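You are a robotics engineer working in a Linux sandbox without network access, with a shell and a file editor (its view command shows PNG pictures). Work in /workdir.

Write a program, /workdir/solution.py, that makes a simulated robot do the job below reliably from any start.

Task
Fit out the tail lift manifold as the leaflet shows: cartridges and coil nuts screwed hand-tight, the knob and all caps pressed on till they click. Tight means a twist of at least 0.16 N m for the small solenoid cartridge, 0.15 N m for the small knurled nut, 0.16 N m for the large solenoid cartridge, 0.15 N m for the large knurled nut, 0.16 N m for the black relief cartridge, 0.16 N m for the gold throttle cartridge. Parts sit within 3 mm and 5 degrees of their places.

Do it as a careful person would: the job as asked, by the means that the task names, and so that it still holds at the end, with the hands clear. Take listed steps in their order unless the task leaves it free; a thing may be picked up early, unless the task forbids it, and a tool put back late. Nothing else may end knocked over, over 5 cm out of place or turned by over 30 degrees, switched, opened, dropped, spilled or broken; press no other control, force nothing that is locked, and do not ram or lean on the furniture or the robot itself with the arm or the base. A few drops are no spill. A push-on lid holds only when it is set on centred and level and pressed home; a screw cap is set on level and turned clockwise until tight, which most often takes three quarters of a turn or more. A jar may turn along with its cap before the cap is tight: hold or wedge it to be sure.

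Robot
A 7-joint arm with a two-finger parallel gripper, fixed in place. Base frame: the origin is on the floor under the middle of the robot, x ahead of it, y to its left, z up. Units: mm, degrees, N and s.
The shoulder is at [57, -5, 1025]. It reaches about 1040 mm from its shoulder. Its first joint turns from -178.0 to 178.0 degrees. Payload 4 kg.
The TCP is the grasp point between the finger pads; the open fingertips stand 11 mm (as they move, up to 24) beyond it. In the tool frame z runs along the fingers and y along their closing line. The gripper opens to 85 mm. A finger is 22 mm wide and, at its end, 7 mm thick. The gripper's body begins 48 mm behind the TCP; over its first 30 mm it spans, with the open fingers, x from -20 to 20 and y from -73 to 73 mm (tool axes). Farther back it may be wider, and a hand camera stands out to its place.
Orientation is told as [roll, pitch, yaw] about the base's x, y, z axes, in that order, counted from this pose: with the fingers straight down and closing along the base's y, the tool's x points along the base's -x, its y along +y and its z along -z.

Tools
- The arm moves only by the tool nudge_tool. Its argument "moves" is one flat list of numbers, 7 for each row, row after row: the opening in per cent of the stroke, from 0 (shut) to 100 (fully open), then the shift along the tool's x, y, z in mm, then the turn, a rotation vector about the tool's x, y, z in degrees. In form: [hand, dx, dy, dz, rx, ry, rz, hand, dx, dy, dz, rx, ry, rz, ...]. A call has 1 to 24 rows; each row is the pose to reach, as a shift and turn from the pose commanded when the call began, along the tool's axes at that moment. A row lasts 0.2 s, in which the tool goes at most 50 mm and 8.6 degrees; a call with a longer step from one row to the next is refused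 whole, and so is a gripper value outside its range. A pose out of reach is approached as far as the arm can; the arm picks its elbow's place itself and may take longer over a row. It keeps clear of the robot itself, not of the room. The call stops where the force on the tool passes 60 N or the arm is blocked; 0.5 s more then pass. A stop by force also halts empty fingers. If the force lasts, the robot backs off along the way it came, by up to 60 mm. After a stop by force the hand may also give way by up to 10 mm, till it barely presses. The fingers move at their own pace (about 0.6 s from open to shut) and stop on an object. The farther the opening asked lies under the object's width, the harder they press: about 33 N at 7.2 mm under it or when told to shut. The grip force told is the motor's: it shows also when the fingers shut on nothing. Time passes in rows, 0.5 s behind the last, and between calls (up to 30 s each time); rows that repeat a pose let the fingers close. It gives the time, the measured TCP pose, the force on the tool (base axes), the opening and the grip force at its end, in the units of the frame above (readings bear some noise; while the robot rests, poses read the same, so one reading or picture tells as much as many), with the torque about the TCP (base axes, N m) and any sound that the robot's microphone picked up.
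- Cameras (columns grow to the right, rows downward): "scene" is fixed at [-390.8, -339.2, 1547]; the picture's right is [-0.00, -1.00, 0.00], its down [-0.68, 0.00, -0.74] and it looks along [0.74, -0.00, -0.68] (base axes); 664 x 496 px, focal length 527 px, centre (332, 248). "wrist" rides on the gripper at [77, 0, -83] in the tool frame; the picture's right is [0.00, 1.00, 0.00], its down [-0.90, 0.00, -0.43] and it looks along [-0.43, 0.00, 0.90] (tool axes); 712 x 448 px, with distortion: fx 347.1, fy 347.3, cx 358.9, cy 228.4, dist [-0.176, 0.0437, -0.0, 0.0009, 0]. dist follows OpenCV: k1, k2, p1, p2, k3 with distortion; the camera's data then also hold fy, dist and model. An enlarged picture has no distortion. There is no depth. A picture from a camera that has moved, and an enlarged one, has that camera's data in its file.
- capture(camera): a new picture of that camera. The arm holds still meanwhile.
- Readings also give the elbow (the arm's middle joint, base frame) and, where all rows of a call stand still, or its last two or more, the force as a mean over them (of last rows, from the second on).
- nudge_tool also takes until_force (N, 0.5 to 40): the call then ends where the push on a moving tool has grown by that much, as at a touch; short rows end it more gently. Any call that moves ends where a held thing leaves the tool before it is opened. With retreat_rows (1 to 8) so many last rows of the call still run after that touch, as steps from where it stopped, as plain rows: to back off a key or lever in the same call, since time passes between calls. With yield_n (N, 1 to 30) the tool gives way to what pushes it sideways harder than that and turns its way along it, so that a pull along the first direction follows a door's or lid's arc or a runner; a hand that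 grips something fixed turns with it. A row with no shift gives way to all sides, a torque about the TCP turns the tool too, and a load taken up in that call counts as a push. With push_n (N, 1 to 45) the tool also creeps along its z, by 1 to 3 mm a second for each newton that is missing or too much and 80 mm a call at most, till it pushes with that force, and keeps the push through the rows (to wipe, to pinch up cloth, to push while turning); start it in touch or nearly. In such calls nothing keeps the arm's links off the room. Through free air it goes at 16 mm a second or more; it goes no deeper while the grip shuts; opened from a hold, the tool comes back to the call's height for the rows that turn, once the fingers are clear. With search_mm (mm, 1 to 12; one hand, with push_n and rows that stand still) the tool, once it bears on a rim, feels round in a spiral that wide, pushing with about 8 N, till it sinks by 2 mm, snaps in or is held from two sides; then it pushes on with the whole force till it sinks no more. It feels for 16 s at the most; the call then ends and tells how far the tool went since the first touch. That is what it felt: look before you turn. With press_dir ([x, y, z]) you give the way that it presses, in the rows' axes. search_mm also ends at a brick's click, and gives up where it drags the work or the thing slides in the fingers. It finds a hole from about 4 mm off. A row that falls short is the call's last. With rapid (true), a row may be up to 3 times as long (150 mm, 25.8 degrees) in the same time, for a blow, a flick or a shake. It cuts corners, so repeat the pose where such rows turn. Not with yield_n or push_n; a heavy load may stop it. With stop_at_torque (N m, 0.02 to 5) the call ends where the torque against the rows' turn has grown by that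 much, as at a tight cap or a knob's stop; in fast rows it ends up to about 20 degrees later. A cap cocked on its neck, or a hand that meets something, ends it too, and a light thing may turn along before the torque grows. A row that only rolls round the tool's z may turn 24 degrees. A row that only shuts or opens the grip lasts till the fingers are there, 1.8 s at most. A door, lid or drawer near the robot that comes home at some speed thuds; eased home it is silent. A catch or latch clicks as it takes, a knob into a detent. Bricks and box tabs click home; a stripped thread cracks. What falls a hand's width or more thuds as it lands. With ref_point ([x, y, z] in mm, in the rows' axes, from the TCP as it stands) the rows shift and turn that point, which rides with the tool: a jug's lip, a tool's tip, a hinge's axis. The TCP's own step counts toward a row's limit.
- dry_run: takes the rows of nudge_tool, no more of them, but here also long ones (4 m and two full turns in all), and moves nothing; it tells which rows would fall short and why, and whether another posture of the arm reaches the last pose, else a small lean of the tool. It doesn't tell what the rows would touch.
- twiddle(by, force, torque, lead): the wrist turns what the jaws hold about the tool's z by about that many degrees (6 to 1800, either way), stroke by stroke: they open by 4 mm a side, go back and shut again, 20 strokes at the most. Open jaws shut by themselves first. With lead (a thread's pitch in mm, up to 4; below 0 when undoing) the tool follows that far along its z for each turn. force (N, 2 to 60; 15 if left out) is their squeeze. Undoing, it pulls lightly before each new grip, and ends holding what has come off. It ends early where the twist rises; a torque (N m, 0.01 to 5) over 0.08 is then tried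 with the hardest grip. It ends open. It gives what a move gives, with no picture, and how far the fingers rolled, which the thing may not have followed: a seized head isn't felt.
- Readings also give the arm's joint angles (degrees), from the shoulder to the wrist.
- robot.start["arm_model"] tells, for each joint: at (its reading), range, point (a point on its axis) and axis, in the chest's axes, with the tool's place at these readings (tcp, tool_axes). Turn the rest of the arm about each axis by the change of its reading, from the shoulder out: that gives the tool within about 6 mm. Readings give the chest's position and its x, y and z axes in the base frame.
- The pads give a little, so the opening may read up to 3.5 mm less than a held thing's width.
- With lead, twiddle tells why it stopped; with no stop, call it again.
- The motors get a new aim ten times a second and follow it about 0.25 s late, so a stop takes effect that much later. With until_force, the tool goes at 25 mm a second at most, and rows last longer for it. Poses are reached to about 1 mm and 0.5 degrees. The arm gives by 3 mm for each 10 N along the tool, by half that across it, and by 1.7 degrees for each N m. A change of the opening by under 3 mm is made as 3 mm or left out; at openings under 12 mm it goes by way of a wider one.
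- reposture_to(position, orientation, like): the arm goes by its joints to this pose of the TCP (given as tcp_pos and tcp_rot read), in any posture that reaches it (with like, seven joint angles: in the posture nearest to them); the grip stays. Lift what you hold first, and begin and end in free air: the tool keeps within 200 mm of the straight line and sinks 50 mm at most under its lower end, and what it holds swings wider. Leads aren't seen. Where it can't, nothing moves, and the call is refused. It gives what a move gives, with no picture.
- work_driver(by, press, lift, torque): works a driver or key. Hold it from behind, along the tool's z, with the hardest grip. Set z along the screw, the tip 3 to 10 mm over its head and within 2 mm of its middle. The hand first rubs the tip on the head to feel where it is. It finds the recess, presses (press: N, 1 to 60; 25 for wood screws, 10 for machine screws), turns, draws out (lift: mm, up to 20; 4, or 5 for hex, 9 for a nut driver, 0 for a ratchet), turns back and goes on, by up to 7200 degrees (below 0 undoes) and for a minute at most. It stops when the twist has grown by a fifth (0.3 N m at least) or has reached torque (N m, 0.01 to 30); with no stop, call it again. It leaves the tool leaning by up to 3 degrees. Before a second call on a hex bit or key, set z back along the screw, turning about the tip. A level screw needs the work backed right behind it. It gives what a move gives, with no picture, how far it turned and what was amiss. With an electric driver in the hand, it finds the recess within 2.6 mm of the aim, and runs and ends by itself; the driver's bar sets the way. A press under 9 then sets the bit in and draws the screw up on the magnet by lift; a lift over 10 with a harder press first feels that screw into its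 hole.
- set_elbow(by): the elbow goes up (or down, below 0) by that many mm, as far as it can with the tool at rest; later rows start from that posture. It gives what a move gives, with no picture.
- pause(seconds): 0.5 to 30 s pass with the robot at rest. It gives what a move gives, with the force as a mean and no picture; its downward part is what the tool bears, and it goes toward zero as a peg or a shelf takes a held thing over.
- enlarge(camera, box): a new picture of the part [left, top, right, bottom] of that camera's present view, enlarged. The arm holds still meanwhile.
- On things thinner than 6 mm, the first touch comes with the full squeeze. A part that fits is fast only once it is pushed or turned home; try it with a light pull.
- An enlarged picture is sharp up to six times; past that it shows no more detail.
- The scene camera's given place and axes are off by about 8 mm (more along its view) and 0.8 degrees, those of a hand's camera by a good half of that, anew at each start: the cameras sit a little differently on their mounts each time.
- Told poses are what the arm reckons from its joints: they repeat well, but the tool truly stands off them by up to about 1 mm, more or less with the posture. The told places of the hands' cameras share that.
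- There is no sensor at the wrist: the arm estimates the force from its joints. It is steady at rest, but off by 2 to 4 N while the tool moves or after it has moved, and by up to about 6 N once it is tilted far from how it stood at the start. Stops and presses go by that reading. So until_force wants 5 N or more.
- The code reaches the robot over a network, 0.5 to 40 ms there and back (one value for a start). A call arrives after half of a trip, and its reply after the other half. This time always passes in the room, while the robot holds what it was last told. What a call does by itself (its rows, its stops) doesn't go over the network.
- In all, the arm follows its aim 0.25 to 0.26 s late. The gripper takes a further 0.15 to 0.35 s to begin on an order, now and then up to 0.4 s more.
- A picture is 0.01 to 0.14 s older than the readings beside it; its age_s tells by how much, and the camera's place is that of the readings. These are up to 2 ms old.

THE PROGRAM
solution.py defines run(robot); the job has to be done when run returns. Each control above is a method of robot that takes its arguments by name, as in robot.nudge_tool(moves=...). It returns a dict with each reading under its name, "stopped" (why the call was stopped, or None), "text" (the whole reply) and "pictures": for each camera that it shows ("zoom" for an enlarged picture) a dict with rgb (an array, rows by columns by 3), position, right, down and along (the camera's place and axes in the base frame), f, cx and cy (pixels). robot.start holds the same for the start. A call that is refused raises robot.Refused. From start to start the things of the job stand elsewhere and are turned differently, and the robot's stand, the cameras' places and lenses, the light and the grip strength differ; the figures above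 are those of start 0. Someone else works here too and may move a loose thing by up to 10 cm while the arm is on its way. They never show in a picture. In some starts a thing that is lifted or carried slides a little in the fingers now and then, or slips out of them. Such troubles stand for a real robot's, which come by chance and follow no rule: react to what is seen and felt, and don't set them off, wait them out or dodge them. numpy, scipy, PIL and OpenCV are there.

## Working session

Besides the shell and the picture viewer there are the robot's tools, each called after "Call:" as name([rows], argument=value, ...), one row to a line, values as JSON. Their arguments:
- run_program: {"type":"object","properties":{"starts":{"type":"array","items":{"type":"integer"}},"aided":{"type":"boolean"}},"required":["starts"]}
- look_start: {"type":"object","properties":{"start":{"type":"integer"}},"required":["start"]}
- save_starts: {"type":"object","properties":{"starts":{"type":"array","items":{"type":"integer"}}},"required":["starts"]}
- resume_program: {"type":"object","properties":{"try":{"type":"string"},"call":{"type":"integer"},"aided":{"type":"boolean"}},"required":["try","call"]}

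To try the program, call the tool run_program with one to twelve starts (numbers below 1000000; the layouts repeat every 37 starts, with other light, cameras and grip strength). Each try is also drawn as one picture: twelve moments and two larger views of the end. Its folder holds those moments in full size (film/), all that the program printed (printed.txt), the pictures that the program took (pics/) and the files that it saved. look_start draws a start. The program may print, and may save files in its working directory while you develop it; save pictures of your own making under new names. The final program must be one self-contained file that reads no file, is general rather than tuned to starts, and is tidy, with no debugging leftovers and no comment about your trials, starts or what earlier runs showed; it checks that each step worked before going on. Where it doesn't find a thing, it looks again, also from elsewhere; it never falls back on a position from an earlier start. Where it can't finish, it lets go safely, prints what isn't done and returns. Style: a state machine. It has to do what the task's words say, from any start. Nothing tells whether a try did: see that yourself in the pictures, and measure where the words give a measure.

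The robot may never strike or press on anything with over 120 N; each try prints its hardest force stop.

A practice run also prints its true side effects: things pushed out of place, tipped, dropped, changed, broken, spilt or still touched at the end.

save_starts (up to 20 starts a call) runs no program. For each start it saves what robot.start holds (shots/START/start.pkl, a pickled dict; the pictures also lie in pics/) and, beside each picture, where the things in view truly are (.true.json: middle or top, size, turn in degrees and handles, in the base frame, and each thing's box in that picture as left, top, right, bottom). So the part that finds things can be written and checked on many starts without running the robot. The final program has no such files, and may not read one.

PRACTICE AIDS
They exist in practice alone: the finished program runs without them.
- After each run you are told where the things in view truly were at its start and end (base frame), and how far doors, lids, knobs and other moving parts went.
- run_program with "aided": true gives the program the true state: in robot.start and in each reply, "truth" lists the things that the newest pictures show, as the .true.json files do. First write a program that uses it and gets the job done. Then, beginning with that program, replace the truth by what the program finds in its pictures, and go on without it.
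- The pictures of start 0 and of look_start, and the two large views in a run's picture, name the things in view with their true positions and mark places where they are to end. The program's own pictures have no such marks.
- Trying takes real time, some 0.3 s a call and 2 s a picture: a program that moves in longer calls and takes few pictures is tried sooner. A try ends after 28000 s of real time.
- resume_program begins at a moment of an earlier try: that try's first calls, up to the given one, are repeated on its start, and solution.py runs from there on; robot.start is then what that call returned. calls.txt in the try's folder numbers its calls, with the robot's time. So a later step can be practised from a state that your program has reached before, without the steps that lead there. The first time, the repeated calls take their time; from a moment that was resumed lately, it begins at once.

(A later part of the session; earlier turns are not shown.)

```bash
cd /workdir; cat src/g_find.py
```

```text
# ---------------------------------------------------------------- finding the loose parts

BENCH_COLOUR = np.array([110, 150, 125])
LEVELS = BENCH + np.array([0, 8, 29, HEIGHT])
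MISFIT = 4.
# Each paint's ranges of hue, saturation and brightness; the sides of neutral things take on the bench's green.
PAINTS = {'bench': [((198, 222), (.24, .4), (-.6, .3)), ((195, 230), (.2, .34), (-.9, -.25))],
          'red': [((-26, 6), (.3, 3), (-1.4, 1))],
          'orange': [((297, 325), (.45, 3), (-1.2, 1))],
          'yellow': [((264, 284), (.55, 3), (-.9, 1))],
          'gold': [((250, 295), (.2, 1.1), (-1.6, 1))],
          'green': [((200, 224), (.55, 3), (-1.3, .5))],
          'blue': [((85, 150), (.3, 3), (-1.3, 1))],
          'white': [((0, 360), (0, .19), (-.3, 1)), ((195, 260), (0, .27), (-.8, -.2))],
          'steel': [((0, 360), (0, .17), (-1.3, 1)), ((190, 240), (0, .29), (-1.3, -.25))],
          'black': [((0, 360), (0, .17), (-3, -.15)), ((190, 240), (0, .3), (-3, -.65))]}
PAINTS['metal'] = PAINTS['white'] + PAINTS['steel'] + PAINTS['black']
PAINTS['coil'] = PAINTS['black'] + [((225, 270), (.15, .9), (-2, -.3))]


def balance(views):
    """The gains that give the bench its usual colour."""
    pixels = np.concatenate([view.rgb[::4, ::4].reshape(-1, 3) for view in views])
    return BENCH_COLOUR / np.median(pixels[(greenness(pixels) > .1) & (pixels[:, 1] > 60)], 0)


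def bench_top(views, manifold, step=6.):
    """The outline of as much of the bench as the pictures show."""
    level = manifold @ pose((0, 0, -HEIGHT))
    xs, ys = np.arange(-900, 900, step), np.arange(-600, 600, step)
    plans = [view.plan(level, xs, ys) for view in views]
    green = np.any([covered & (misfit(tones_of(rgb), 'bench') < 2) for rgb, covered in plans], 0)
    _, labels, sizes, _ = cv2.connectedComponentsWithStats(cv2.erode(np.uint8(green), np.ones((3, 3))))
    rows, columns = np.nonzero((labels > 0) & (sizes[labels, 4] > 60))
    return ConvexHull(carry(level, np.c_[xs[columns], ys[rows], 0 * rows])[:, :2]).equations


def beyond(top, points):
    """How far each point lies outside the bench's outline."""
    return (points[..., :2] @ top[:, :2].T + top[:, 2]).max(-1)


def tones_of(rgb):
    logs = np.log(rgb + 15)
    red, blue = logs[..., 0] - logs[..., 1], logs[..., 2] - logs[..., 1]
    return np.degrees(np.arctan2(blue, red)), np.hypot(red, blue), logs.max(-1) - np.float32(np.log(165))


def misfit(tones, paint):
    hue, saturation, light = tones
    least = np.full(hue.shape, MISFIT, np.float32)
    for hues, saturations, lights in PAINTS[paint]:
        turn = np.maximum(abs(wrap(hue - sum(hues) / 2)) - (hues[1] - hues[0]) / 2, 0) * saturation / 57.3
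        least = np.minimum(least, (turn / .03) ** 2 + ((saturation - saturation.clip(*saturations)) / .03) ** 2
                           + ((light - light.clip(*lights)) / .12) ** 2)
    return least


class Chart:
    """A picture with, for each pixel, how badly the bench and the things known so far account for its colour."""

    def __init__(self, view, top, things):
        self.view, self.misfits = view, {}
        self.tones = tones_of(cv2.GaussianBlur(view.rgb, (0, 0), .6))
        coarse = np.stack(np.meshgrid(*(np.arange(size // 8) * 8 + 3.5 for size in view.size)), -1)
        rays, floor = (values.reshape(*coarse.shape[:2], 3) for values in
                       (view.rays(coarse.reshape(-1, 2)), view.on_level(coarse.reshape(-1, 2), BENCH)))
        self.rays = unit(cv2.resize(rays, tuple(view.size)))
        self.tried = np.zeros(self.rays.shape[:2], bool)
        self.depth = np.full(self.rays.shape[:2], np.inf, np.float32)
        self.unexplained = self.misfit('bench') * (cv2.resize(beyond(top, floor), tuple(view.size)) < 0)
        for thing in (*view.blockers, *things):
            self.add(thing)

    @cached_property
    def ridges(self):
        """For each of eight directions, how clearly each pixel lies on an edge that runs that way."""
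        logs = cv2.GaussianBlur(np.log(self.view.rgb + 25), (0, 0), .9)
        slopes = np.stack([cv2.Sobel(logs, -1, *order) for order in ((1, 0), (0, 1))], -1) / 8
        along = abs(slopes @ np.float32(circle(1, 0, 16)[:8, :2].T)).max(2)
        return cv2.dilate(np.clip((np.roll(along, 4, 2) - 1.5 * along) / .03, 0, 1), np.ones((3, 3)))

    def traced(self, thing, shifts):
        """For each shift of a thing, the length of its outline that lies on edges, less half of what is in sight."""
        points, ways = thing.shape.outline(carry(inverse(thing.frame), self.view.eye), 4.)
        along = np.diff(self.view.project(carry(thing.frame, [points, points + .1 * ways])), axis=0)[0]
        sector = np.rint(np.arctan2(along[:, 1], along[:, 0]) * 8 / np.pi).astype(int) % 8
        spots = carry(thing.frame, points) + shifts[:, None]
        pixels = self.view.project(spots)
        x, y = np.moveaxis(np.clip(np.rint(pixels).astype(int), 0, self.view.size - 1), -1, 0)
        seen = self.view.contains(pixels) & (np.linalg.norm(spots - self.view.eye, axis=-1) < self.depth[y, x] + 3)
        return ((self.ridges[y, x, sector] - .5) * seen).sum(1)

    def misfit(self, paint):
        if paint not in self.misfits:
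            self.misfits[paint] = misfit(self.tones, paint) if paint in PAINTS else np.zeros_like(self.depth)
            if paint == 'steel':
                self.misfits[paint] = np.minimum(self.misfits[paint], self.misfit('bench') + 1.5)
        return self.misfits[paint]

    def cast(self, thing):
        """The window of the picture that a thing lies in, and there the depth of each of its solids."""
        pixels = self.view.project(thing.cloud)
        pixels = pixels[self.view.contains(pixels, -40)]
        if not self.view.contains(pixels).any():
            return np.s_[:0, :0], []
        low, high = np.maximum(pixels.min(0) - 6, 0).astype(int), (pixels.max(0) + 7).astype(int)
        window, step = np.s_[low[1]:high[1], low[0]:high[0]], 1 + int(np.prod(high - low) ** .5 / 70)
        rays = cv2.blur(self.rays[window], (step, step), anchor=(0, 0))[::step, ::step] @ np.float32(thing.frame[:3, :3])
        eye, (height, width) = carry(inverse(thing.frame), self.view.eye), self.depth[window].shape
        return window, [cv2.resize(solid.entry(eye, rays), None, fx=step, fy=step, interpolation=cv2.INTER_NEAREST)[:height, :width]
                        for solid in thing.shape.solids]

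    def add(self, thing):
        window, depths = self.cast(thing)
        fringe = np.ones((1 + 2 * int(np.clip(1.5 * self.view.scale(thing.middle), 2, 4)),) * 2)
        for solid, depth in zip(thing.shape.solids, depths):
            self.depth[window] = np.minimum(self.depth[window], depth)
            covered = cv2.dilate(np.uint8(np.isfinite(depth)), fringe) > 0
            self.unexplained[window] = np.minimum(self.unexplained[window],
                                                  np.where(covered, self.misfit(solid.colour)[window], MISFIT))

    def account(self, thing):
        """What a thing accounts for, and how much of it is in sight, in mm2."""
        window, depths = self.cast(thing)
        if not depths:
            return np.zeros(2)
        seen = np.min(depths, 0) < self.depth[window] + 3
        wrong = np.choose(np.argmin(depths, 0), [self.misfit(solid.colour)[window] for solid in thing.shape.solids])
        return np.array([(self.unexplained[window] - wrong)[seen].sum() / MISFIT, seen.sum()]) / self.view.scale(thing.middle) ** 2

    def bare(self, thing):
        """How much of a thing's place shows the bare bench, and how much of it is in sight, in mm2."""
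        window, depths = self.cast(thing)
        if not depths:
            return np.zeros(2)
        seen = np.min(depths, 0) < self.depth[window] + 3
        return np.array([(self.misfit('bench')[window][seen] < 1).sum(), seen.sum()]) / self.view.scale(thing.middle) ** 2

    def weigh(self, shape, frames, count=None):
        """Roughly what a shape would account for in each of these poses."""
        points, normals, colours = (values[:count] for values in shape.patches)
        axes = frames[:, :3, :3].transpose(0, 2, 1)
        spots = points @ axes + frames[:, None, :3, 3]
        pixels, sight = self.view.project(spots), self.view.eye - spots
        distance = np.linalg.norm(sight, axis=-1)
        area = np.maximum(((normals @ axes) * sight).sum(-1) / distance, 0) * len(shape.patches[0]) / len(points)
        x, y = np.moveaxis(np.clip(np.rint(pixels).astype(int), 0, self.view.size - 1), -1, 0)
        area *= self.view.contains(pixels) & (distance < self.depth[y, x] + 3)
        gain = self.unexplained[y, x]
        for colour in set(colours):
            gain[:, colours == colour] -= self.misfit(colour)[y[:, colours == colour], x[:, colours == colour]]
        return (gain * area).sum(1) / MISFIT

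    def stain(self):
        """The largest patch that is not accounted for and not yet looked into: its size in mm2 and its pixels."""
        mask = cv2.morphologyEx(np.uint8((self.unexplained > 2.5) & ~self.tried), cv2.MORPH_OPEN, np.ones((3, 3)))
        count, labels, stats, centres = cv2.connectedComponentsWithStats(mask)
        if count < 2:
            return 0., None
        sizes = [area / self.view.scale(spot) ** 2 for area, spot in zip(stats[1:, 4], self.view.on_level(centres[1:], BENCH + 15))]
        return max(sizes), np.argwhere(labels == 1 + np.argmax(sizes))[:, ::-1]


def weigh(charts, shape, frames, count=None):
    return sum(chart.weigh(shape, np.array(frames), count) for chart in charts)


def account(charts, thing):
    return sum(chart.account(thing) for chart in charts)


def nudged(frame, middle, shifts, turns):
    """The pose shifted on its level and turned about the upright through a point, in all these ways."""
    frames = np.array([pose(middle, rot('z', turn)) @ pose(-middle) @ frame for turn in turns]).repeat(len(shifts), 0)
    frames[:, :2, 3] += np.tile(np.array(shifts)[:, :2], (len(turns), 1))
    return frames


def likeliest(charts, view, pixels, kind, tilt, bench):
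    """The part of that kind, resting in that way behind these pixels of a view, that accounts for the most."""
    turns = range(0, 360, 15) if tilt == 90 else (0,)
    frames, step, slack = [], 5. if len(turns) > 1 else 3., 12 * (tilt != 90 and kind.length > 30)
    for level in LEVELS:
        frame = kind.resting(0, 0, level, tilt, 0).frame
        spots = view.on_level(pixels[::len(pixels) // 400 + 1], carry(frame, (0, 0, kind.length / 2))[2])
        spots = np.unique(np.rint((spots[:, None] + circle(slack, 0, 8)).reshape(-1, 3) / step), axis=0) * step
        spots = spots[(bench.level_at(spots) == level) & (beyond(bench.top, spots) < 10)]
        frames.extend(nudged(frame, np.zeros(3), spots, turns))
    if kind.family == 'cartridge' and tilt == 0:
        frames.extend(bench.manifold @ RACK_PLACE @ pose((x, y, -23)) for x, y, *_ in RACK.holes)
    if not frames:
        return None
    frames = np.array(frames)[np.argsort(-weigh(charts, kind.core, frames, 32))[:50]]
    frame = frames[weigh(charts, kind.core, frames).argmax()]
    for step in (3, 2, 1):
        frames = nudged(frame, carry(frame, (0, 0, kind.length / 2)), step * np.array(list(product((0, -1, 1), repeat=2))),
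                        (0, -3 * step, 3 * step)[:len(turns)])
        frame = frames[weigh(charts, kind.core, frames).argmax()]
    return Thing(kind.core, frame, kind)


def grounded(thing):
    """The part raised or lowered till it rests on the nearest of the level surfaces."""
    rises = LEVELS - thing.bottom
    return thing.moved(rises[abs(rises).argmin()] * UP)


def settle(thing, views, others, reaches=(3, 1.5, 1)):
    """Fit a resting part by its edges; a lying cartridge may lean on something."""
    across = unit(np.cross(UP, thing.frame[:3, 2])) if thing.lying else np.array([0., 1., 0.])
    pivot = pose(carry(thing.frame, (0, 0, thing.kind.length / 2)), np.c_[np.cross(across, UP), across, UP])
    if thing.lying and thing.kind.family == 'cartridge':
        thing = grounded(fit(grounded(thing), views, (3, 3, .5, 0, 1, 8), reaches, others, pivot)[0])
    turns = thing.lying or thing.kind.family == 'cartridge'
    return fit(thing, views, (3, 3, .2, 0, 0, 8 * turns), reaches, others, pivot)


def plugged(coil, views, others, span):
    """The coil turned about its axis, by no more than the span, so that its plug best matches the pictures."""
    for step, limit in ((3, span), (.5, 2)):
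        coils = [Thing(coil.kind.shape, coil.frame @ spun(turn), coil.kind) for turn in np.arange(-limit, limit + .1, step)]
        merits = [support(other, views, others) for other in coils]
        peaks = gaussian_filter1d(merits, 1.3 / step, mode='nearest') - gaussian_filter1d(merits, 21 / step, mode='wrap')
        coil = coils[np.argmax(peaks - [100 * (other.bottom < coil.bottom - 3) for other in coils])]
    return coil


def flanked(coil, view):
    """The coil turned a little, so that its plug's flanks lie on the clearest edges of a picture from above."""
    kind, frames = coil.kind, [coil.frame @ spun(turn) for turn in np.arange(-7, 7.1, .25)]
    spots = list(product((-9.6, -8.1, 8.1, 9.6), kind.girth - np.arange(2, 11), (kind.length / 2 + 7.5,)))
    logs = np.log(sample(view.rgb, view.project([carry(frame, spots) for frame in frames])) + 20).reshape(len(frames), 2, 2, -1, 3)
    steps = np.linalg.norm(np.median(logs[:, :, 0] - logs[:, :, 1], 2), axis=-1)
    return Thing(kind.shape, frames[gaussian_filter1d(np.sqrt(steps).sum(1), 3, mode='nearest').argmax()], kind)


def postures(thing, view, others):
    """The ways in which a part might rest where a picture shows it: on the level, or on what stands there."""
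    kind, level = thing.kind, grounded(thing).bottom
    for tilt, turn in [(0, 0), *product((90,), range(0, 180, 20))]:
        height = carry(kind.resting(0, 0, level, tilt, turn).frame, (0, 0, kind.length / 2))[2]
        x, y, _ = view.on_level(view.project(thing.middle), height)[0]
        guess = Thing(kind.core, kind.resting(x, y, level, tilt, turn).frame, kind)
        yield guess
        perches = (guess.moved(rise * unit(view.eye - guess.middle)) for rise in range(0, 30, 2))
        perch = next((perch for perch in perches if not any(perch.meets(other) for other in others)), guess)
        if perch.bottom > level + 3:
            yield perch


def resolve(thing, charts, others, any_way=False):
    """Settle what a rough search leaves open: which way a part lies and how far along, or where a coil's plug points.

    Gives the part and the share of its outline that the pictures bear out."""
    kind, views = thing.kind, [chart.view for chart in charts]
    thing, share = settle(Thing(kind.core, thing.frame, kind), views, others, (5, 3, 1.5))
    found = [(thing, share)]
    if kind.family == 'cartridge' and thing.lying:
        middle, along = carry(thing.frame, (0, 0, kind.length / 2)), heading(thing.frame[:3, 2])
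        for turn, slope in product((0, 180), (0, 11, -9)):
            frame = pose(middle, rot('z', along + turn) @ rot('y', kind.lying[0] + slope))
            guesses = [Thing(kind.shape, frame @ pose((0, 0, shift - kind.length / 2)), kind) for shift in range(-24, 25, 4)]
            guesses = [guess.moved((thing.bottom - guess.bottom) * UP) for guess in guesses]
            found.append(settle(max(guesses, key=lambda guess: account(charts, guess)[0]), views, others))
    elif kind.family != 'cartridge' and any_way and share < kind.likeness + .18:
        found += [settle(guess, views, others, (4, 2, 1.5)) for guess in postures(thing, views[0], others)]
    thing, share = max(found, key=lambda result: max(account(charts, result[0])[0], kind.area / 4) * result[1]
                       * (1 - abs(tilt_of(result[0].frame) - kind.lying[0]) / 120 * (kind.family == 'cartridge')))
    if any_way and share < kind.likeness + .05 and len(views) > 1:
        askew, better = fit(thing, views, (2, 2, 3, 8, 8, 8), (4, 3, 2, 1.5), others)
        if better > share + .15 and askew.bottom > BENCH - 2:
            thing, share = askew, better
    return settle(plugged(thing, views, others, 180), views, others, (1,)) if kind.family == 'coil' else (thing, share)


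def readings(charts, chart, size, pixels, kinds, bench, any_way):
    """What a patch of a picture may be: for each kind that fits it, a merit and the part."""
    around = chart.view.on_level(pixels.mean(0), BENCH + 15) + circle(20, 0, 12)
    charts = sorted(charts, key=lambda other: -other.view.shows(around, bench.fixed[:1]).sum() * other.view.scale(around[0])
                    - 1000 * (other is chart))[:3]
    guesses = []
    for kind in kinds:
        colours = np.min([chart.misfit(solid.colour)[pixels[:, 1], pixels[:, 0]] for solid in kind.shape.solids], 0)
        if (colours < 2).mean() * size > .1 * kind.area:
            guesses += [likeliest(charts, chart.view, pixels, kind, tilt, bench) for tilt in kind.tilts(any_way)]
    guesses = [(account(charts, thing)[0], thing) for thing in guesses if thing]
    found = {}
    for gain, thing in guesses:
        if gain > max(.6 * max(gain for gain, _ in guesses), .2 * thing.kind.area):
            thing, share = resolve(thing, charts, bench.fixed, any_way)
            gain, area = account(charts, thing)
            if (share > .56 * thing.kind.likeness and bench.level_at(thing.middle[None])[0]
                    and gain * share > max(.12 * area + .05 * thing.kind.area, found.get(thing.kind, (0,))[0])):
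                found[thing.kind] = (gain * share, thing)
                thing.share = share
    return found


def search(charts, wanted, bench, any_way):
    """Parts of the wanted kinds where the pictures show something that is not accounted for."""
    objects = []
    for _ in range(3 * len(wanted) + 6):
        (size, pixels), chart = max(((chart.stain(), chart) for chart in charts), key=lambda item: item[0][0])
        if size < .3 * min(kind.area for kind in wanted):
            break
        found = readings(charts, chart, size, pixels, dict.fromkeys(wanted), bench, any_way)
        if found:
            objects.append(found)
            for other in charts:
                other.add(max(found.values(), key=lambda item: item[0])[1])
        else:
            chart.tried[pixels[:, 1], pixels[:, 0]] = True
    merits = np.array([[found.get(kind, (0,))[0] for kind in wanted] for found in objects]).reshape(-1, len(wanted))
    return [objects[row][wanted[column]][1] for row, column in zip(*linear_sum_assignment(merits, maximize=True))
            if merits[row, column]]


def rummage(charts, kind, bench):
    """A part of that kind on the manifold or the rack, where only its edges set it off; or None."""
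    grid = np.array(list(product(np.arange(-432, 174, 2.5), np.arange(-64, 65, 2.5), (0,))))
    spots, guesses = carry(bench.manifold, grid), []
    spots[:, 2] = bench.level_at(spots)
    cells = np.c_[(grid[:, :2] + (0, 65)) // 65, spots[:, 2]]
    turns = np.arange(0, 360, 7.5) if kind.family == 'cartridge' else range(0, 180, 20)
    for cell in np.unique(cells[spots[:, 2] > BENCH], axis=0):
        members = spots[(cells == cell).all(1)]
        centre = members.mean(0)
        best = sorted(charts, key=lambda chart: -chart.view.shows(members[::9] + 8 * UP, bench.fixed[:1]).mean()
                      * chart.view.scale(centre))[:3]
        for tilt, turn in [(0, 0), *product((90,), turns)]:
            thing = Thing(kind.core, kind.resting(*centre, tilt, turn).frame, kind)
            merits = sum(chart.traced(thing, members - centre) for chart in best)
            guesses.append((merits.max(), thing.moved(members[merits.argmax()] - centre), best))
    found = []
    for _, thing, best in sorted(guesses, key=lambda guess: -guess[0])[:40]:
        if len(found) < 8 and not any(thing.meets(other, 4) for other in bench.fixed + bench.loose):
            thing, share = resolve(thing, best, bench.fixed)
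            gain, area = account(best, thing)
            found.append((share + min(gain, 0) / max(area, 1), thing))
    share, thing = max(found, key=lambda result: result[0], default=(0, None))
    return thing if share > kind.likeness else None


def flipped(thing):
    return Thing(thing.shape, thing.frame @ pose((0, 0, thing.kind.length), rot('y', 180)), thing.kind)


def hollow(view, cap, others):
    """What share of the rim of a cap's mouth a picture shows at the end that faces the camera."""
    if carry(inverse(cap.frame), view.eye)[2] > 0:
        cap = flipped(cap)
    edges = Edges(view, cap, 1, others)
    return (np.hypot(*edges.points[:, :2].T) < cap.kind.girth - 2).sum() / edges.rims


class Bench:
    """What is known to stand on the bench."""

    def __init__(self, manifold, leaflet, top):
        self.manifold, self.top, self.loose, self.fitted = manifold, top, [], {}
        self.tumbled = {TAMPER}     # the kinds that may be lying any way up
        self.block, self.plate, self.rack = Thing(BLOCK, manifold), Thing(PLATE, manifold), Thing(RACK, manifold @ RACK_PLACE)
        self.furniture = [self.block, self.plate, self.rack, *(Thing(shape, manifold) for shape in NIPPLES),
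                          Thing(LEAFLET, leaflet @ LEAFLET_LEAN), Thing(LEAFLET_STAND, leaflet)]

    @property
    def fixed(self):
        return self.furniture + list(self.fitted.values())

    def besides(self, thing):
        return [other for other in self.fixed + self.loose if other is not thing]

    def level_at(self, points):
        """The height of what a part would rest on at each point; 0 behind the leaflet."""
        x, y, _ = carry(inverse(self.furniture[-1].frame), points).T
        level = np.where((abs(x) < 225) & (y > 0), 0, BENCH)
        for thing, height in zip((self.plate, self.rack, self.block), LEVELS[1:]):
            local = carry(inverse(thing.frame), points)
            level[(abs(local[:, :2]) < thing.shape.corners[:, :2].max(0)).all(1)] = height
        return level

    def update(self, views, kinds, any_way=False):
        """Bring the loose parts up to date with new pictures; kinds lists all that should be lying about."""
        charts, unsure, wanted = [Chart(view, self.top, self.fixed) for view in views], [], list(kinds)
        for thing in sorted(self.loose, key=lambda thing: np.linalg.norm(thing.middle - views[0].eye)):
            bare, area = sum(chart.bare(thing) for chart in charts)
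            if area > .15 * thing.kind.area and bare > .8 * area:
                self.loose.remove(thing)
                continue
            if area > .5 * thing.kind.area:
                settled, share = settle(thing, views, self.besides(thing))
                if share < .4:
                    unsure.append(thing)
                    continue
                thing.frame = settled.frame if share > .6 else thing.frame
                wanted.remove(thing.kind)
            for chart in charts:
                chart.add(thing)
        for new in search(charts, wanted, self, any_way) if wanted else ():
            alike = [thing for thing in self.loose if thing.kind is new.kind]
            new.sure = not any_way and new.kind not in self.tumbled
            if len(alike) < kinds.count(new.kind):
                self.loose.append(new)
                continue
            old = min(alike, key=lambda thing: np.linalg.norm(thing.middle - new.middle) - 200 * (thing in unsure))
            if np.linalg.norm(old.middle - new.middle) < 130 and new.share > .5:
                old.frame, old.sure = new.frame, new.sure
```

```bash
cd /workdir; cat src/h_plan.py
```

```text
# ---------------------------------------------------------------- planning

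ALLOWANCE = np.array([0, 0, 1, 2, 2, 2, 4, 4, 5, 5, 6, 10.])
FLOOR = 2.8
HOVER = 66.


@lru_cache(None)
def hand_corners(width):
    boxes = hand(width).reshape(-1, 2, 3)
    picks = np.array(list(product((0, 1), repeat=3)))
    corners = boxes[:, picks, np.arange(3)]
    return np.concatenate([corners, corners * (1, -1, 1)], 1)


def hand_gap(tool, width, points):
    """How near the points come to the hand."""
    local = np.float32(tool[:3, :3].T) @ np.asarray(points, np.float32).T - np.float32(tool[:3, 3] @ tool[:3, :3])[:, None]
    local[1] = abs(local[1])
    x, y, z = local
    local = local[:, (z < 48) & (y < 98) & (x > -84) & (x < 126) & ((z < -24) | (abs(x) < 42) & (y < width / 2 + 56))]
    boxes = np.float32(hand(round(width)))
    outside = local - local.clip(boxes[:, :3, None], boxes[:, 3:, None])
    return (np.sqrt(np.einsum('bkn,bkn->bn', outside, outside).min(1, initial=900)) - ALLOWANCE).min()


def lowest(tools, width):
    """How high the hand stands over the bench."""
    heights = np.einsum('...k,bck->...bc', tools[..., 2, :3], hand_corners(round(width))).min(-1) - ALLOWANCE
    return heights.min(-1) + tools[..., 2, 3] - BENCH


def upward(tool):
    """The way up that keeps a thing between the open fingers."""
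    return unit(UP - tool[2, 1] * tool[:3, 1])


@dataclass(eq=False)
class Hold:
    """The tool's pose in the frame of a part, and the least and most that the part measures between the fingers."""
    tool: np.ndarray
    least: float
    width: float
    cost: float = 0.

    def fits(self, opening):
        return self.least - 4 < opening < self.width + 1.5


TIPS = Hold(pose((0, 0, tip(0)), downward(0)), 0, 0)


@lru_cache(None)
def holds(kind):
    """Ways to hold a kind of part, each of which may also be spun about its axis."""
    found, off_centre = [], 5 if kind.girth > 10 else 7
    leans = np.r_[np.arange(-60, 61, 7.5), np.arange(75, 300, 15)]
    for low, high, least, sided in kind.bands:
        width, line = least * (1.155 if sided else 1), np.outer(np.arange(low + .5, high), UP)
        heights = np.linspace(low + 4, high - 1.5, 5 if high - low < 20 else 7)
        for height, lean, depth, aside in product(heights, leans, (3.5, 7), (0, -off_centre, off_centre)):
            tool = pose((0, 0, height), downward(0, lean)) @ pose((aside, 0, depth - tip(width)))
            x, _, z = carry(inverse(tool), line).T
            purchase = np.minimum(11 - abs(x), np.minimum(tip(width) - z, z - tip(width) + 37)).clip(0, 5).sum() / 5
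            if purchase > 2 and (lean % 180 or depth < 5) and hand_gap(tool, width + 4, kind.core.cloud) > .5:
                lever = abs(height - 45) / 4 + 4 * (not sided) if kind.family == 'cartridge' else 0
                found.append(Hold(tool, least, width, 60 / min(purchase, 18) + abs(aside) + lever))
    for depth in (6, 3, -2) if kind.length < FULL - 12 else ():
        tool = pose((0, 0, kind.length / 2), rot('x', 90)) @ pose((0, 0, depth - tip(kind.length)))
        if depth > 0 or kind.family != 'cartridge':
            found.append(Hold(tool, kind.length, kind.length, 20 - depth))
    return found


@dataclass(eq=False)
class Move:
    """A pose for the hand, to be reached from above with that opening."""
    tool: np.ndarray
    opening: float
    cost: float
    hold: Hold = None

    def above(self, height):
        return shifted(self.tool, height * upward(self.tool))


def tilt_cost(tools):
    tilts = np.degrees(np.arccos(np.clip(-tools[..., 2, 2], -1, 1)))
    return np.where(tilts < 63, tilts ** 2 / 250 + np.minimum(tilts, 7) / 3, np.inf)


class Space:
    """The room that the robot's reach and the things on the bench leave for the hand."""

    def __init__(self, chain, things):
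        column = [circle(80, z, 24, chain.points[0]) for z in np.arange(BENCH, chain.shoulder[2] + 60, 20)]
        self.chain, self.things = chain, things
        self.points = np.float32(np.concatenate(column + [thing.cloud for thing in things]))
        self.tree = cKDTree(self.points[sum(map(len, column)):] if things else [(0, 0, 0)])
        self.walls = [(inverse(thing.frame), solid) for thing in things if thing.kind is None
                      for solid in thing.shape.solids if solid.sharp.all()]

    def gap(self, tool, width):
        gap = hand_gap(tool, width, self.points)
        corners = carry(tool, hand_corners(round(width)))
        for frame, solid in self.walls if 0 < gap < 8 else ():
            outside = (carry(frame, corners) @ solid.normals.T - solid.offsets).max(-1)
            gap = min(gap, (outside.min(1) - ALLOWANCE).min())
        return gap

    def forearm_gap(self, joints):
        points = self.chain.forward(joints)[1]
        return self.tree.query(np.linspace(points[:, 3], points[:, 5], 8), distance_upper_bound=120)[0].min() - 60

    def entry(self, tool, openings, rise, least):
        """The move down to a pose with the first opening that leaves room to spare, or else the least gap; or None."""
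        best = None
        for opening in openings:
            gap = np.inf
            for lift in (0, *np.arange(10, rise, 18), rise):
                gap = min(gap, self.gap(shifted(tool, lift * upward(tool)), opening))
                if gap < least:
                    break
            else:
                cost = max(6.5 - gap, 0) ** 2 / 3 + (openings[0] - opening) / 2
                best = Move(tool, opening, cost) if best is None or cost < best.cost else best
                if gap > 5:
                    break
        joints = best and self.chain.posture(tool)
        if joints is None or not self.chain.spans(best.above(rise)) or self.forearm_gap(joints) < 10:
            return None
        best.cost += abs(joints[6]) / 60 + max(30 - self.chain.room(joints), 0) / 3 + max(20 - abs(joints[5]), 0) / 5
        return best

    def cheapest(self, tools, costs, judge, width, floor=FLOOR):
        """The cheapest of the moves that judge makes of these poses, given by their numbers; or None."""
        usable = self.chain.spans(tools, 4) & (lowest(tools, width) > floor)
        stretch = self.chain.stretch(tools)
        costs = costs + tilt_cost(tools) + np.maximum(np.maximum(stretch - SPAN[1], SPAN[0] - stretch) + 30, 0) / 4
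        best, since, usable = None, 0, usable & np.isfinite(costs)
        for index in np.flatnonzero(usable)[np.argsort(costs[usable])]:
            if best and (costs[index] > best.cost or since > 60):
                break
            move, since = judge(index), since + bool(best)
            if move and (best is None or move.cost + costs[index] < best.cost):
                best = move
                best.cost += costs[index]
        return best

    def set_down(self, hold, frames, rise, least):
        """The best move that brings a part, so held, into one of these poses."""
        tools, openings = np.array(frames) @ hold.tool, (hold.width + 10, hold.width + 5)
        return self.cheapest(tools, np.zeros(len(tools)), lambda index: self.entry(tools[index], openings, rise, least),
                             hold.width, FLOOR + least - 1.5)

    def pick_up(self, thing, mount, goals, onward):
        """The best move to take a part by a hold for which onward gives a cost, not None; it carries that hold."""
        ways, spins = holds(thing.kind), np.array([spun(spin) for spin in range(0, 360, 15)])
        tools = (thing.frame @ spins @ np.array([way.tool for way in ways])[:, None]).reshape(-1, 4, 4)
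        slopes = np.degrees(np.arcsin(abs(tools[:, 2, 1]).clip(0, 1)))
        later = tilt_cost(np.array(goals)[:, None] @ np.array([way.tool for way in ways])).min(0)
        costs = np.repeat([way.cost for way in ways] + later, len(spins)) + np.where(slopes < 38, .6 * slopes, np.inf)
        keep = np.flatnonzero(np.isfinite(costs))
        others, cloud = [other for other in self.things if other is not thing], thing.cloud
        near = [other for other in others if np.linalg.norm(other.middle - thing.middle) < other.shape.radius + 120]
        beside = np.concatenate([np.zeros((0, 3))] + [other.cloud for other in near])
        beside = beside[np.linalg.norm(beside - thing.middle, axis=1) < thing.shape.radius + 25]

        def judge(index):
            tool, way = tools[keep[index]], ways[keep[index] // len(spins)]
            if (lowest(tool, way.width + 12) < FLOOR - 1 or hand_gap(tool, way.width + 4, cloud) < .5
                    or hand_gap(tool, way.least, beside) < 1.5):
                return None
            move = self.entry(tool, (way.width + 16, way.width + 11, way.width + 6), HOVER, 1.5)
            hold = Hold(inverse(thing.frame) @ tool, way.least, way.width, way.cost)
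            further = move and onward(way, hold)
            if further is None:
                return None
            eye = (move.above(HOVER) @ mount)[:3, 3]
            hidden = np.any([other.shape.hides(other.frame, eye, cloud[::9]) for other in near] + [cloud[::9, 0] > np.inf], 0)
            plug = 6 * (1 - hold.tool[1, 0]) * (thing.kind.family == 'coil')
            move.cost, move.hold = move.cost + further - later[keep[index] // len(spins)] + 25 * hidden.mean() + plug, hold
            return move

        return self.cheapest(tools[keep], costs[keep], judge, min(way.width for way in ways))

    def arc(self, seat, hold, opening, longest):
        """The widest range of spins, up to the longest, through which the hand can turn a part in this seat."""
        spins, rolls = np.arange(0, 360, 10), []
        for spin in spins:
            tool = seat @ spun(spin) @ hold.tool
            free = self.chain.spans(tool, 15) and self.gap(tool, opening) > 2
            joints = self.chain.posture(tool) if free else None
            rolls.append(np.nan if joints is None or self.chain.room(joints) < 22 else joints[6])
        rolls, found = np.tile(rolls, 2), []
        for first in range(len(spins)):
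            count = np.argmin(np.r_[abs(np.diff(rolls[first:first + 1 + longest // 10])) < 40, False])
            found += [(count, -abs(rolls[first:first + count + 1]).max(), spins[first])] * bool(count)
        count, _, first = max(found, default=(0, 0, 0))
        return first, first + 10 * count

    def raised(self, tool, rise):
        """A pose so much higher, leant in or out where the reach asks for it."""
        tool = shifted(tool, rise * UP)
        for _ in range(40 * bool(rise)):
            if self.chain.spans(tool, 8):
                break
            tool = self.leant(tool, tool[:3, 3], 5 if self.chain.stretch(tool) > np.mean(SPAN) else -5)
        return tool

    def room(self, tool, width, load):
        """How near the hand and the points of its load come to anything, and how high over the bench they are."""
        if load is None:
            return self.gap(tool, width), lowest(tool, width)
        points = carry(tool, load)
        return (min(self.gap(tool, width), self.tree.query(points, distance_upper_bound=40)[0].min()),
                min(lowest(tool, width), points[:, 2].min() - BENCH))

    def route(self, start, joints, goal, width, load):
        """A free path to the goal for the hand and its load, over whatever is in the way; or None."""
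        needs = np.minimum(np.minimum(self.room(start, width, load), self.room(goal, width, load)) - 2, (18, 60))
        rises = (0, 40, 90, 160, 260)
        firsts = [self.chain.solve(self.raised(start, rise), [joints]) for rise in rises]
        lasts = [self.chain.posture(self.raised(goal, rise), joints) for rise in rises]
        for up, down in sorted(product(range(len(rises)), repeat=2), key=lambda pair: rises[pair[0]] + rises[pair[1]]):
            if not firsts[up][1][0] or lasts[down] is None:
                continue
            postures = sweep(firsts[up][0][0], lasts[down])
            path = [*between(start, self.raised(start, rises[up]), np.linspace(0, 1, 1 + rises[up] // 20)),
                    *self.chain.forward(postures)[0][1:-1],
                    *between(goal, self.raised(goal, rises[down]), np.linspace(0, 1, 1 + rises[down] // 20))[::-1]]
            middle = range(rises[up] // 20, len(path) - rises[down] // 20)
            wide = np.minimum(needs[0] + 4 * np.minimum(np.arange(len(path)), np.arange(len(path))[::-1]), 18)
            if self.forearm_gap(postures) > 10 and all(
                    (np.array(self.room(path[index], width, load)) >= (wide[index] if index in middle else needs[0], needs[1])).all()
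                    for index in np.random.default_rng(0).permutation(len(path))):
                return path
        return None

    def lane(self, start, goal, girth, top, step=10.):
        """A line between two points, seen from above, that keeps a thing over bare bench and away from its edges."""
        spots = np.array(list(product(*(np.arange(min(ends) - 200, max(ends) + 200, step) for ends in zip(start[:2], goal[:2])))))
        room = cKDTree(self.points[:, :2]).query(spots)[0] - girth
        reach = np.linalg.norm(spots - self.chain.shoulder[:2], axis=1)
        cost = (1 + 8 * np.clip(1 - room / 25, 0, 1) + np.maximum(beyond(top, spots) + 80, 0) / 10
                + np.maximum(abs(reach - 500) - 170, 0) / 5)
        grid = cKDTree(spots)
        pairs = grid.query_pairs(2.3 * step, output_type='ndarray')
        weights = cost[pairs].sum(1) * np.linalg.norm(spots[pairs[:, 0]] - spots[pairs[:, 1]], axis=1)
        first, last = grid.query([start[:2], goal[:2]])[1]
        _, onward = dijkstra(coo_matrix((weights, pairs.T), (len(spots),) * 2), False, last, return_predecessors=True)
        line = [first]
        while line[-1] != last:
            line.append(onward[line[-1]])
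        return np.r_[[start[:2]], gaussian_filter1d(spots[line], 1, axis=0, mode='nearest')[1:-1], [goal[:2]]]

    def low_route(self, start, joints, goal, width, load, top):
        """A path on which a load would not fall far: along its lane, and no higher than it has to be; or None."""
        last = self.chain.posture(goal, joints)
        if last is None:
            return None
        middle = load.mean(0)
        line = self.lane(carry(start, middle), carry(goal, middle), np.ptp(carry(goal, load)[:, :2], axis=0).max() / 2, top)
        along = np.r_[0, np.cumsum(np.linalg.norm(np.diff(line, axis=0), axis=1) + 1e-3)]
        postures = sweep(joints, last, int(along[-1] / 12))
        stations = np.linspace(0, along[-1], len(postures))
        tools = self.chain.forward(postures)[0]
        tools[0], tools[-1] = start, goal
        tools[:, :2, 3] = np.transpose([np.interp(stations, along, values) for values in line.T]) - tools[:, :2, :3] @ middle
        apart = abs(stations - stations[:, None])
        for _ in range(5):
            for tool in tools:
                tool[2, 3] += 22 - self.room(tool, width, load)[1]
                while self.room(tool, width, load)[0] < 13 and tool[2, 3] < BENCH + 330:
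                    tool[2, 3] += 10
            tools[[0, -1], 2, 3] = np.maximum(tools[[0, -1], 2, 3], (start[2, 3], goal[2, 3]))
            tools[:, 2, 3] = (tools[:, 2, 3] - 1.8 * np.maximum(apart - 13, 0)).max(1)
            stretch = self.chain.stretch(tools)
            over, under = ((excess - .8 * apart).max(1).clip(0) for excess in (stretch - SPAN[1] + 22, SPAN[0] + 22 - stretch))
            if self.chain.spans(tools, 12)[1:-1].all():
                break
            draws = (over - under).clip(-2 * apart[[0, -1]].min(0), 2 * apart[[0, -1]].min(0))
            tools = np.array([self.leant(tool, carry(tool, middle), draw) for tool, draw in zip(tools, draws)])
        postures, reached = self.chain.solve(tools, postures)
        if (reached.all() and self.chain.spans(tools).all() and self.chain.room(postures).min() > 3
                and abs(np.diff(postures, axis=0)).max() < 15 and self.forearm_gap(postures) > 10
                and min(self.room(tool, width, load)[0] for tool in tools) > 10):
            return [start, *tools, goal]
        return None

    def leant(self, tool, pivot, draw):
        """The pose leant about a point, so that the wrist comes that much nearer to the shoulder."""
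        wrist = carry(tool, (0, 0, -WRIST))
        axis = np.cross(wrist - pivot, unit(self.chain.shoulder - wrist))
        return twist(np.r_[pivot, np.degrees(draw * axis / max(axis @ axis, 1e4))]) @ shifted(tool, -pivot)

    def handiness(self, thing):
        """How much room a plain grip from above would have round a part, up to 5 mm."""
        low, high, least, _ = thing.kind.head
        x, y, _ = carry(thing.frame, (0, 0, (low + high) / 2))
        yaws = heading(thing.frame[:3, 2]) + np.array([0, 180]) if thing.lying else range(0, 360, 30)
        tools = [pose((x, y, thing.bottom + 6 + tip(least)), downward(yaw)) for yaw in yaws]
        return max(min(self.gap(tool, least + 14), 5) if self.chain.spans(tool, 15) else 0 for tool in tools)

    def way_out(self, thing, top, skip):
        """How the shut fingertips can bring a thing into the open, by pushing it from behind or else from on top.

        Gives their move down, their shift from there and whether they are on top; or None."""
        kind, cloud = thing.kind, thing.cloud
        crown = carry(thing.frame, (0, 0, (kind.head[0] + kind.head[1]) / 2))
        crown[2] = cloud[np.linalg.norm((cloud - crown)[:, :2], axis=1) < 13, 2].max()

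        def merit(shift):
            room = np.array([np.minimum(self.tree.query(cloud[::3] + share * shift)[0], 45) for share in middles(8, 1)])
            reach = np.linalg.norm((crown + shift - self.chain.shoulder)[:2])
            return (10 * self.handiness(thing.moved(shift)) + room[-1].mean() / 2 + 12 * min(room.min(), 4)
                    - np.linalg.norm(shift) / 6 - max(abs(reach - 520) - 130, 0) / 2 - max(beyond(top, crown + shift) + 70, 0))

        ways = [max(((merit(way * length), *way * length) for length in (15, 25, 40, 60, 90, 130))) for way in circle(1)]
        shifts = [np.array(way[1:]) for way in sorted(ways, reverse=True)[skip:skip + 9]]
        for first, on_top, rank in product((0, 3, 6), (False, True), range(3)):
            way, length = unit(shifts[first + rank]), min(np.linalg.norm(shifts[first + rank]), 50)
            x, y, _ = ((cloud - crown) @ rot('z', heading(way))).T
            behind = np.r_[crown[:2], thing.bottom] + way * (x[abs(y) < 15].min() - 17)
            spots = [(crown if on_top else behind + (FLOOR + 1 + abs(lean) / 5) * UP, lean) for lean in (0, 12, -12, 25, -25)]
            frames = [pose(spot, rot('z', heading(way) + yaw) @ rot('y', lean))
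                      for spot, lean in spots for yaw in range(0, 360, 30 if on_top else 90)]
            shift = way * (length if on_top else length + 8)
            clear = [frame for frame in frames if (on_top or hand_gap(frame @ TIPS.tool, 0, cloud) > 2)
                     and self.chain.spans(shifted(frame, shift) @ TIPS.tool, 5)
                     and all(self.gap(shifted(frame, share * shift) @ TIPS.tool, 0) > 2 for share in (.3, .6, 1))]
            move = clear and self.set_down(TIPS, clear, HOVER, 1.5)
            if move:
                return move, shift, on_top
        return None
```

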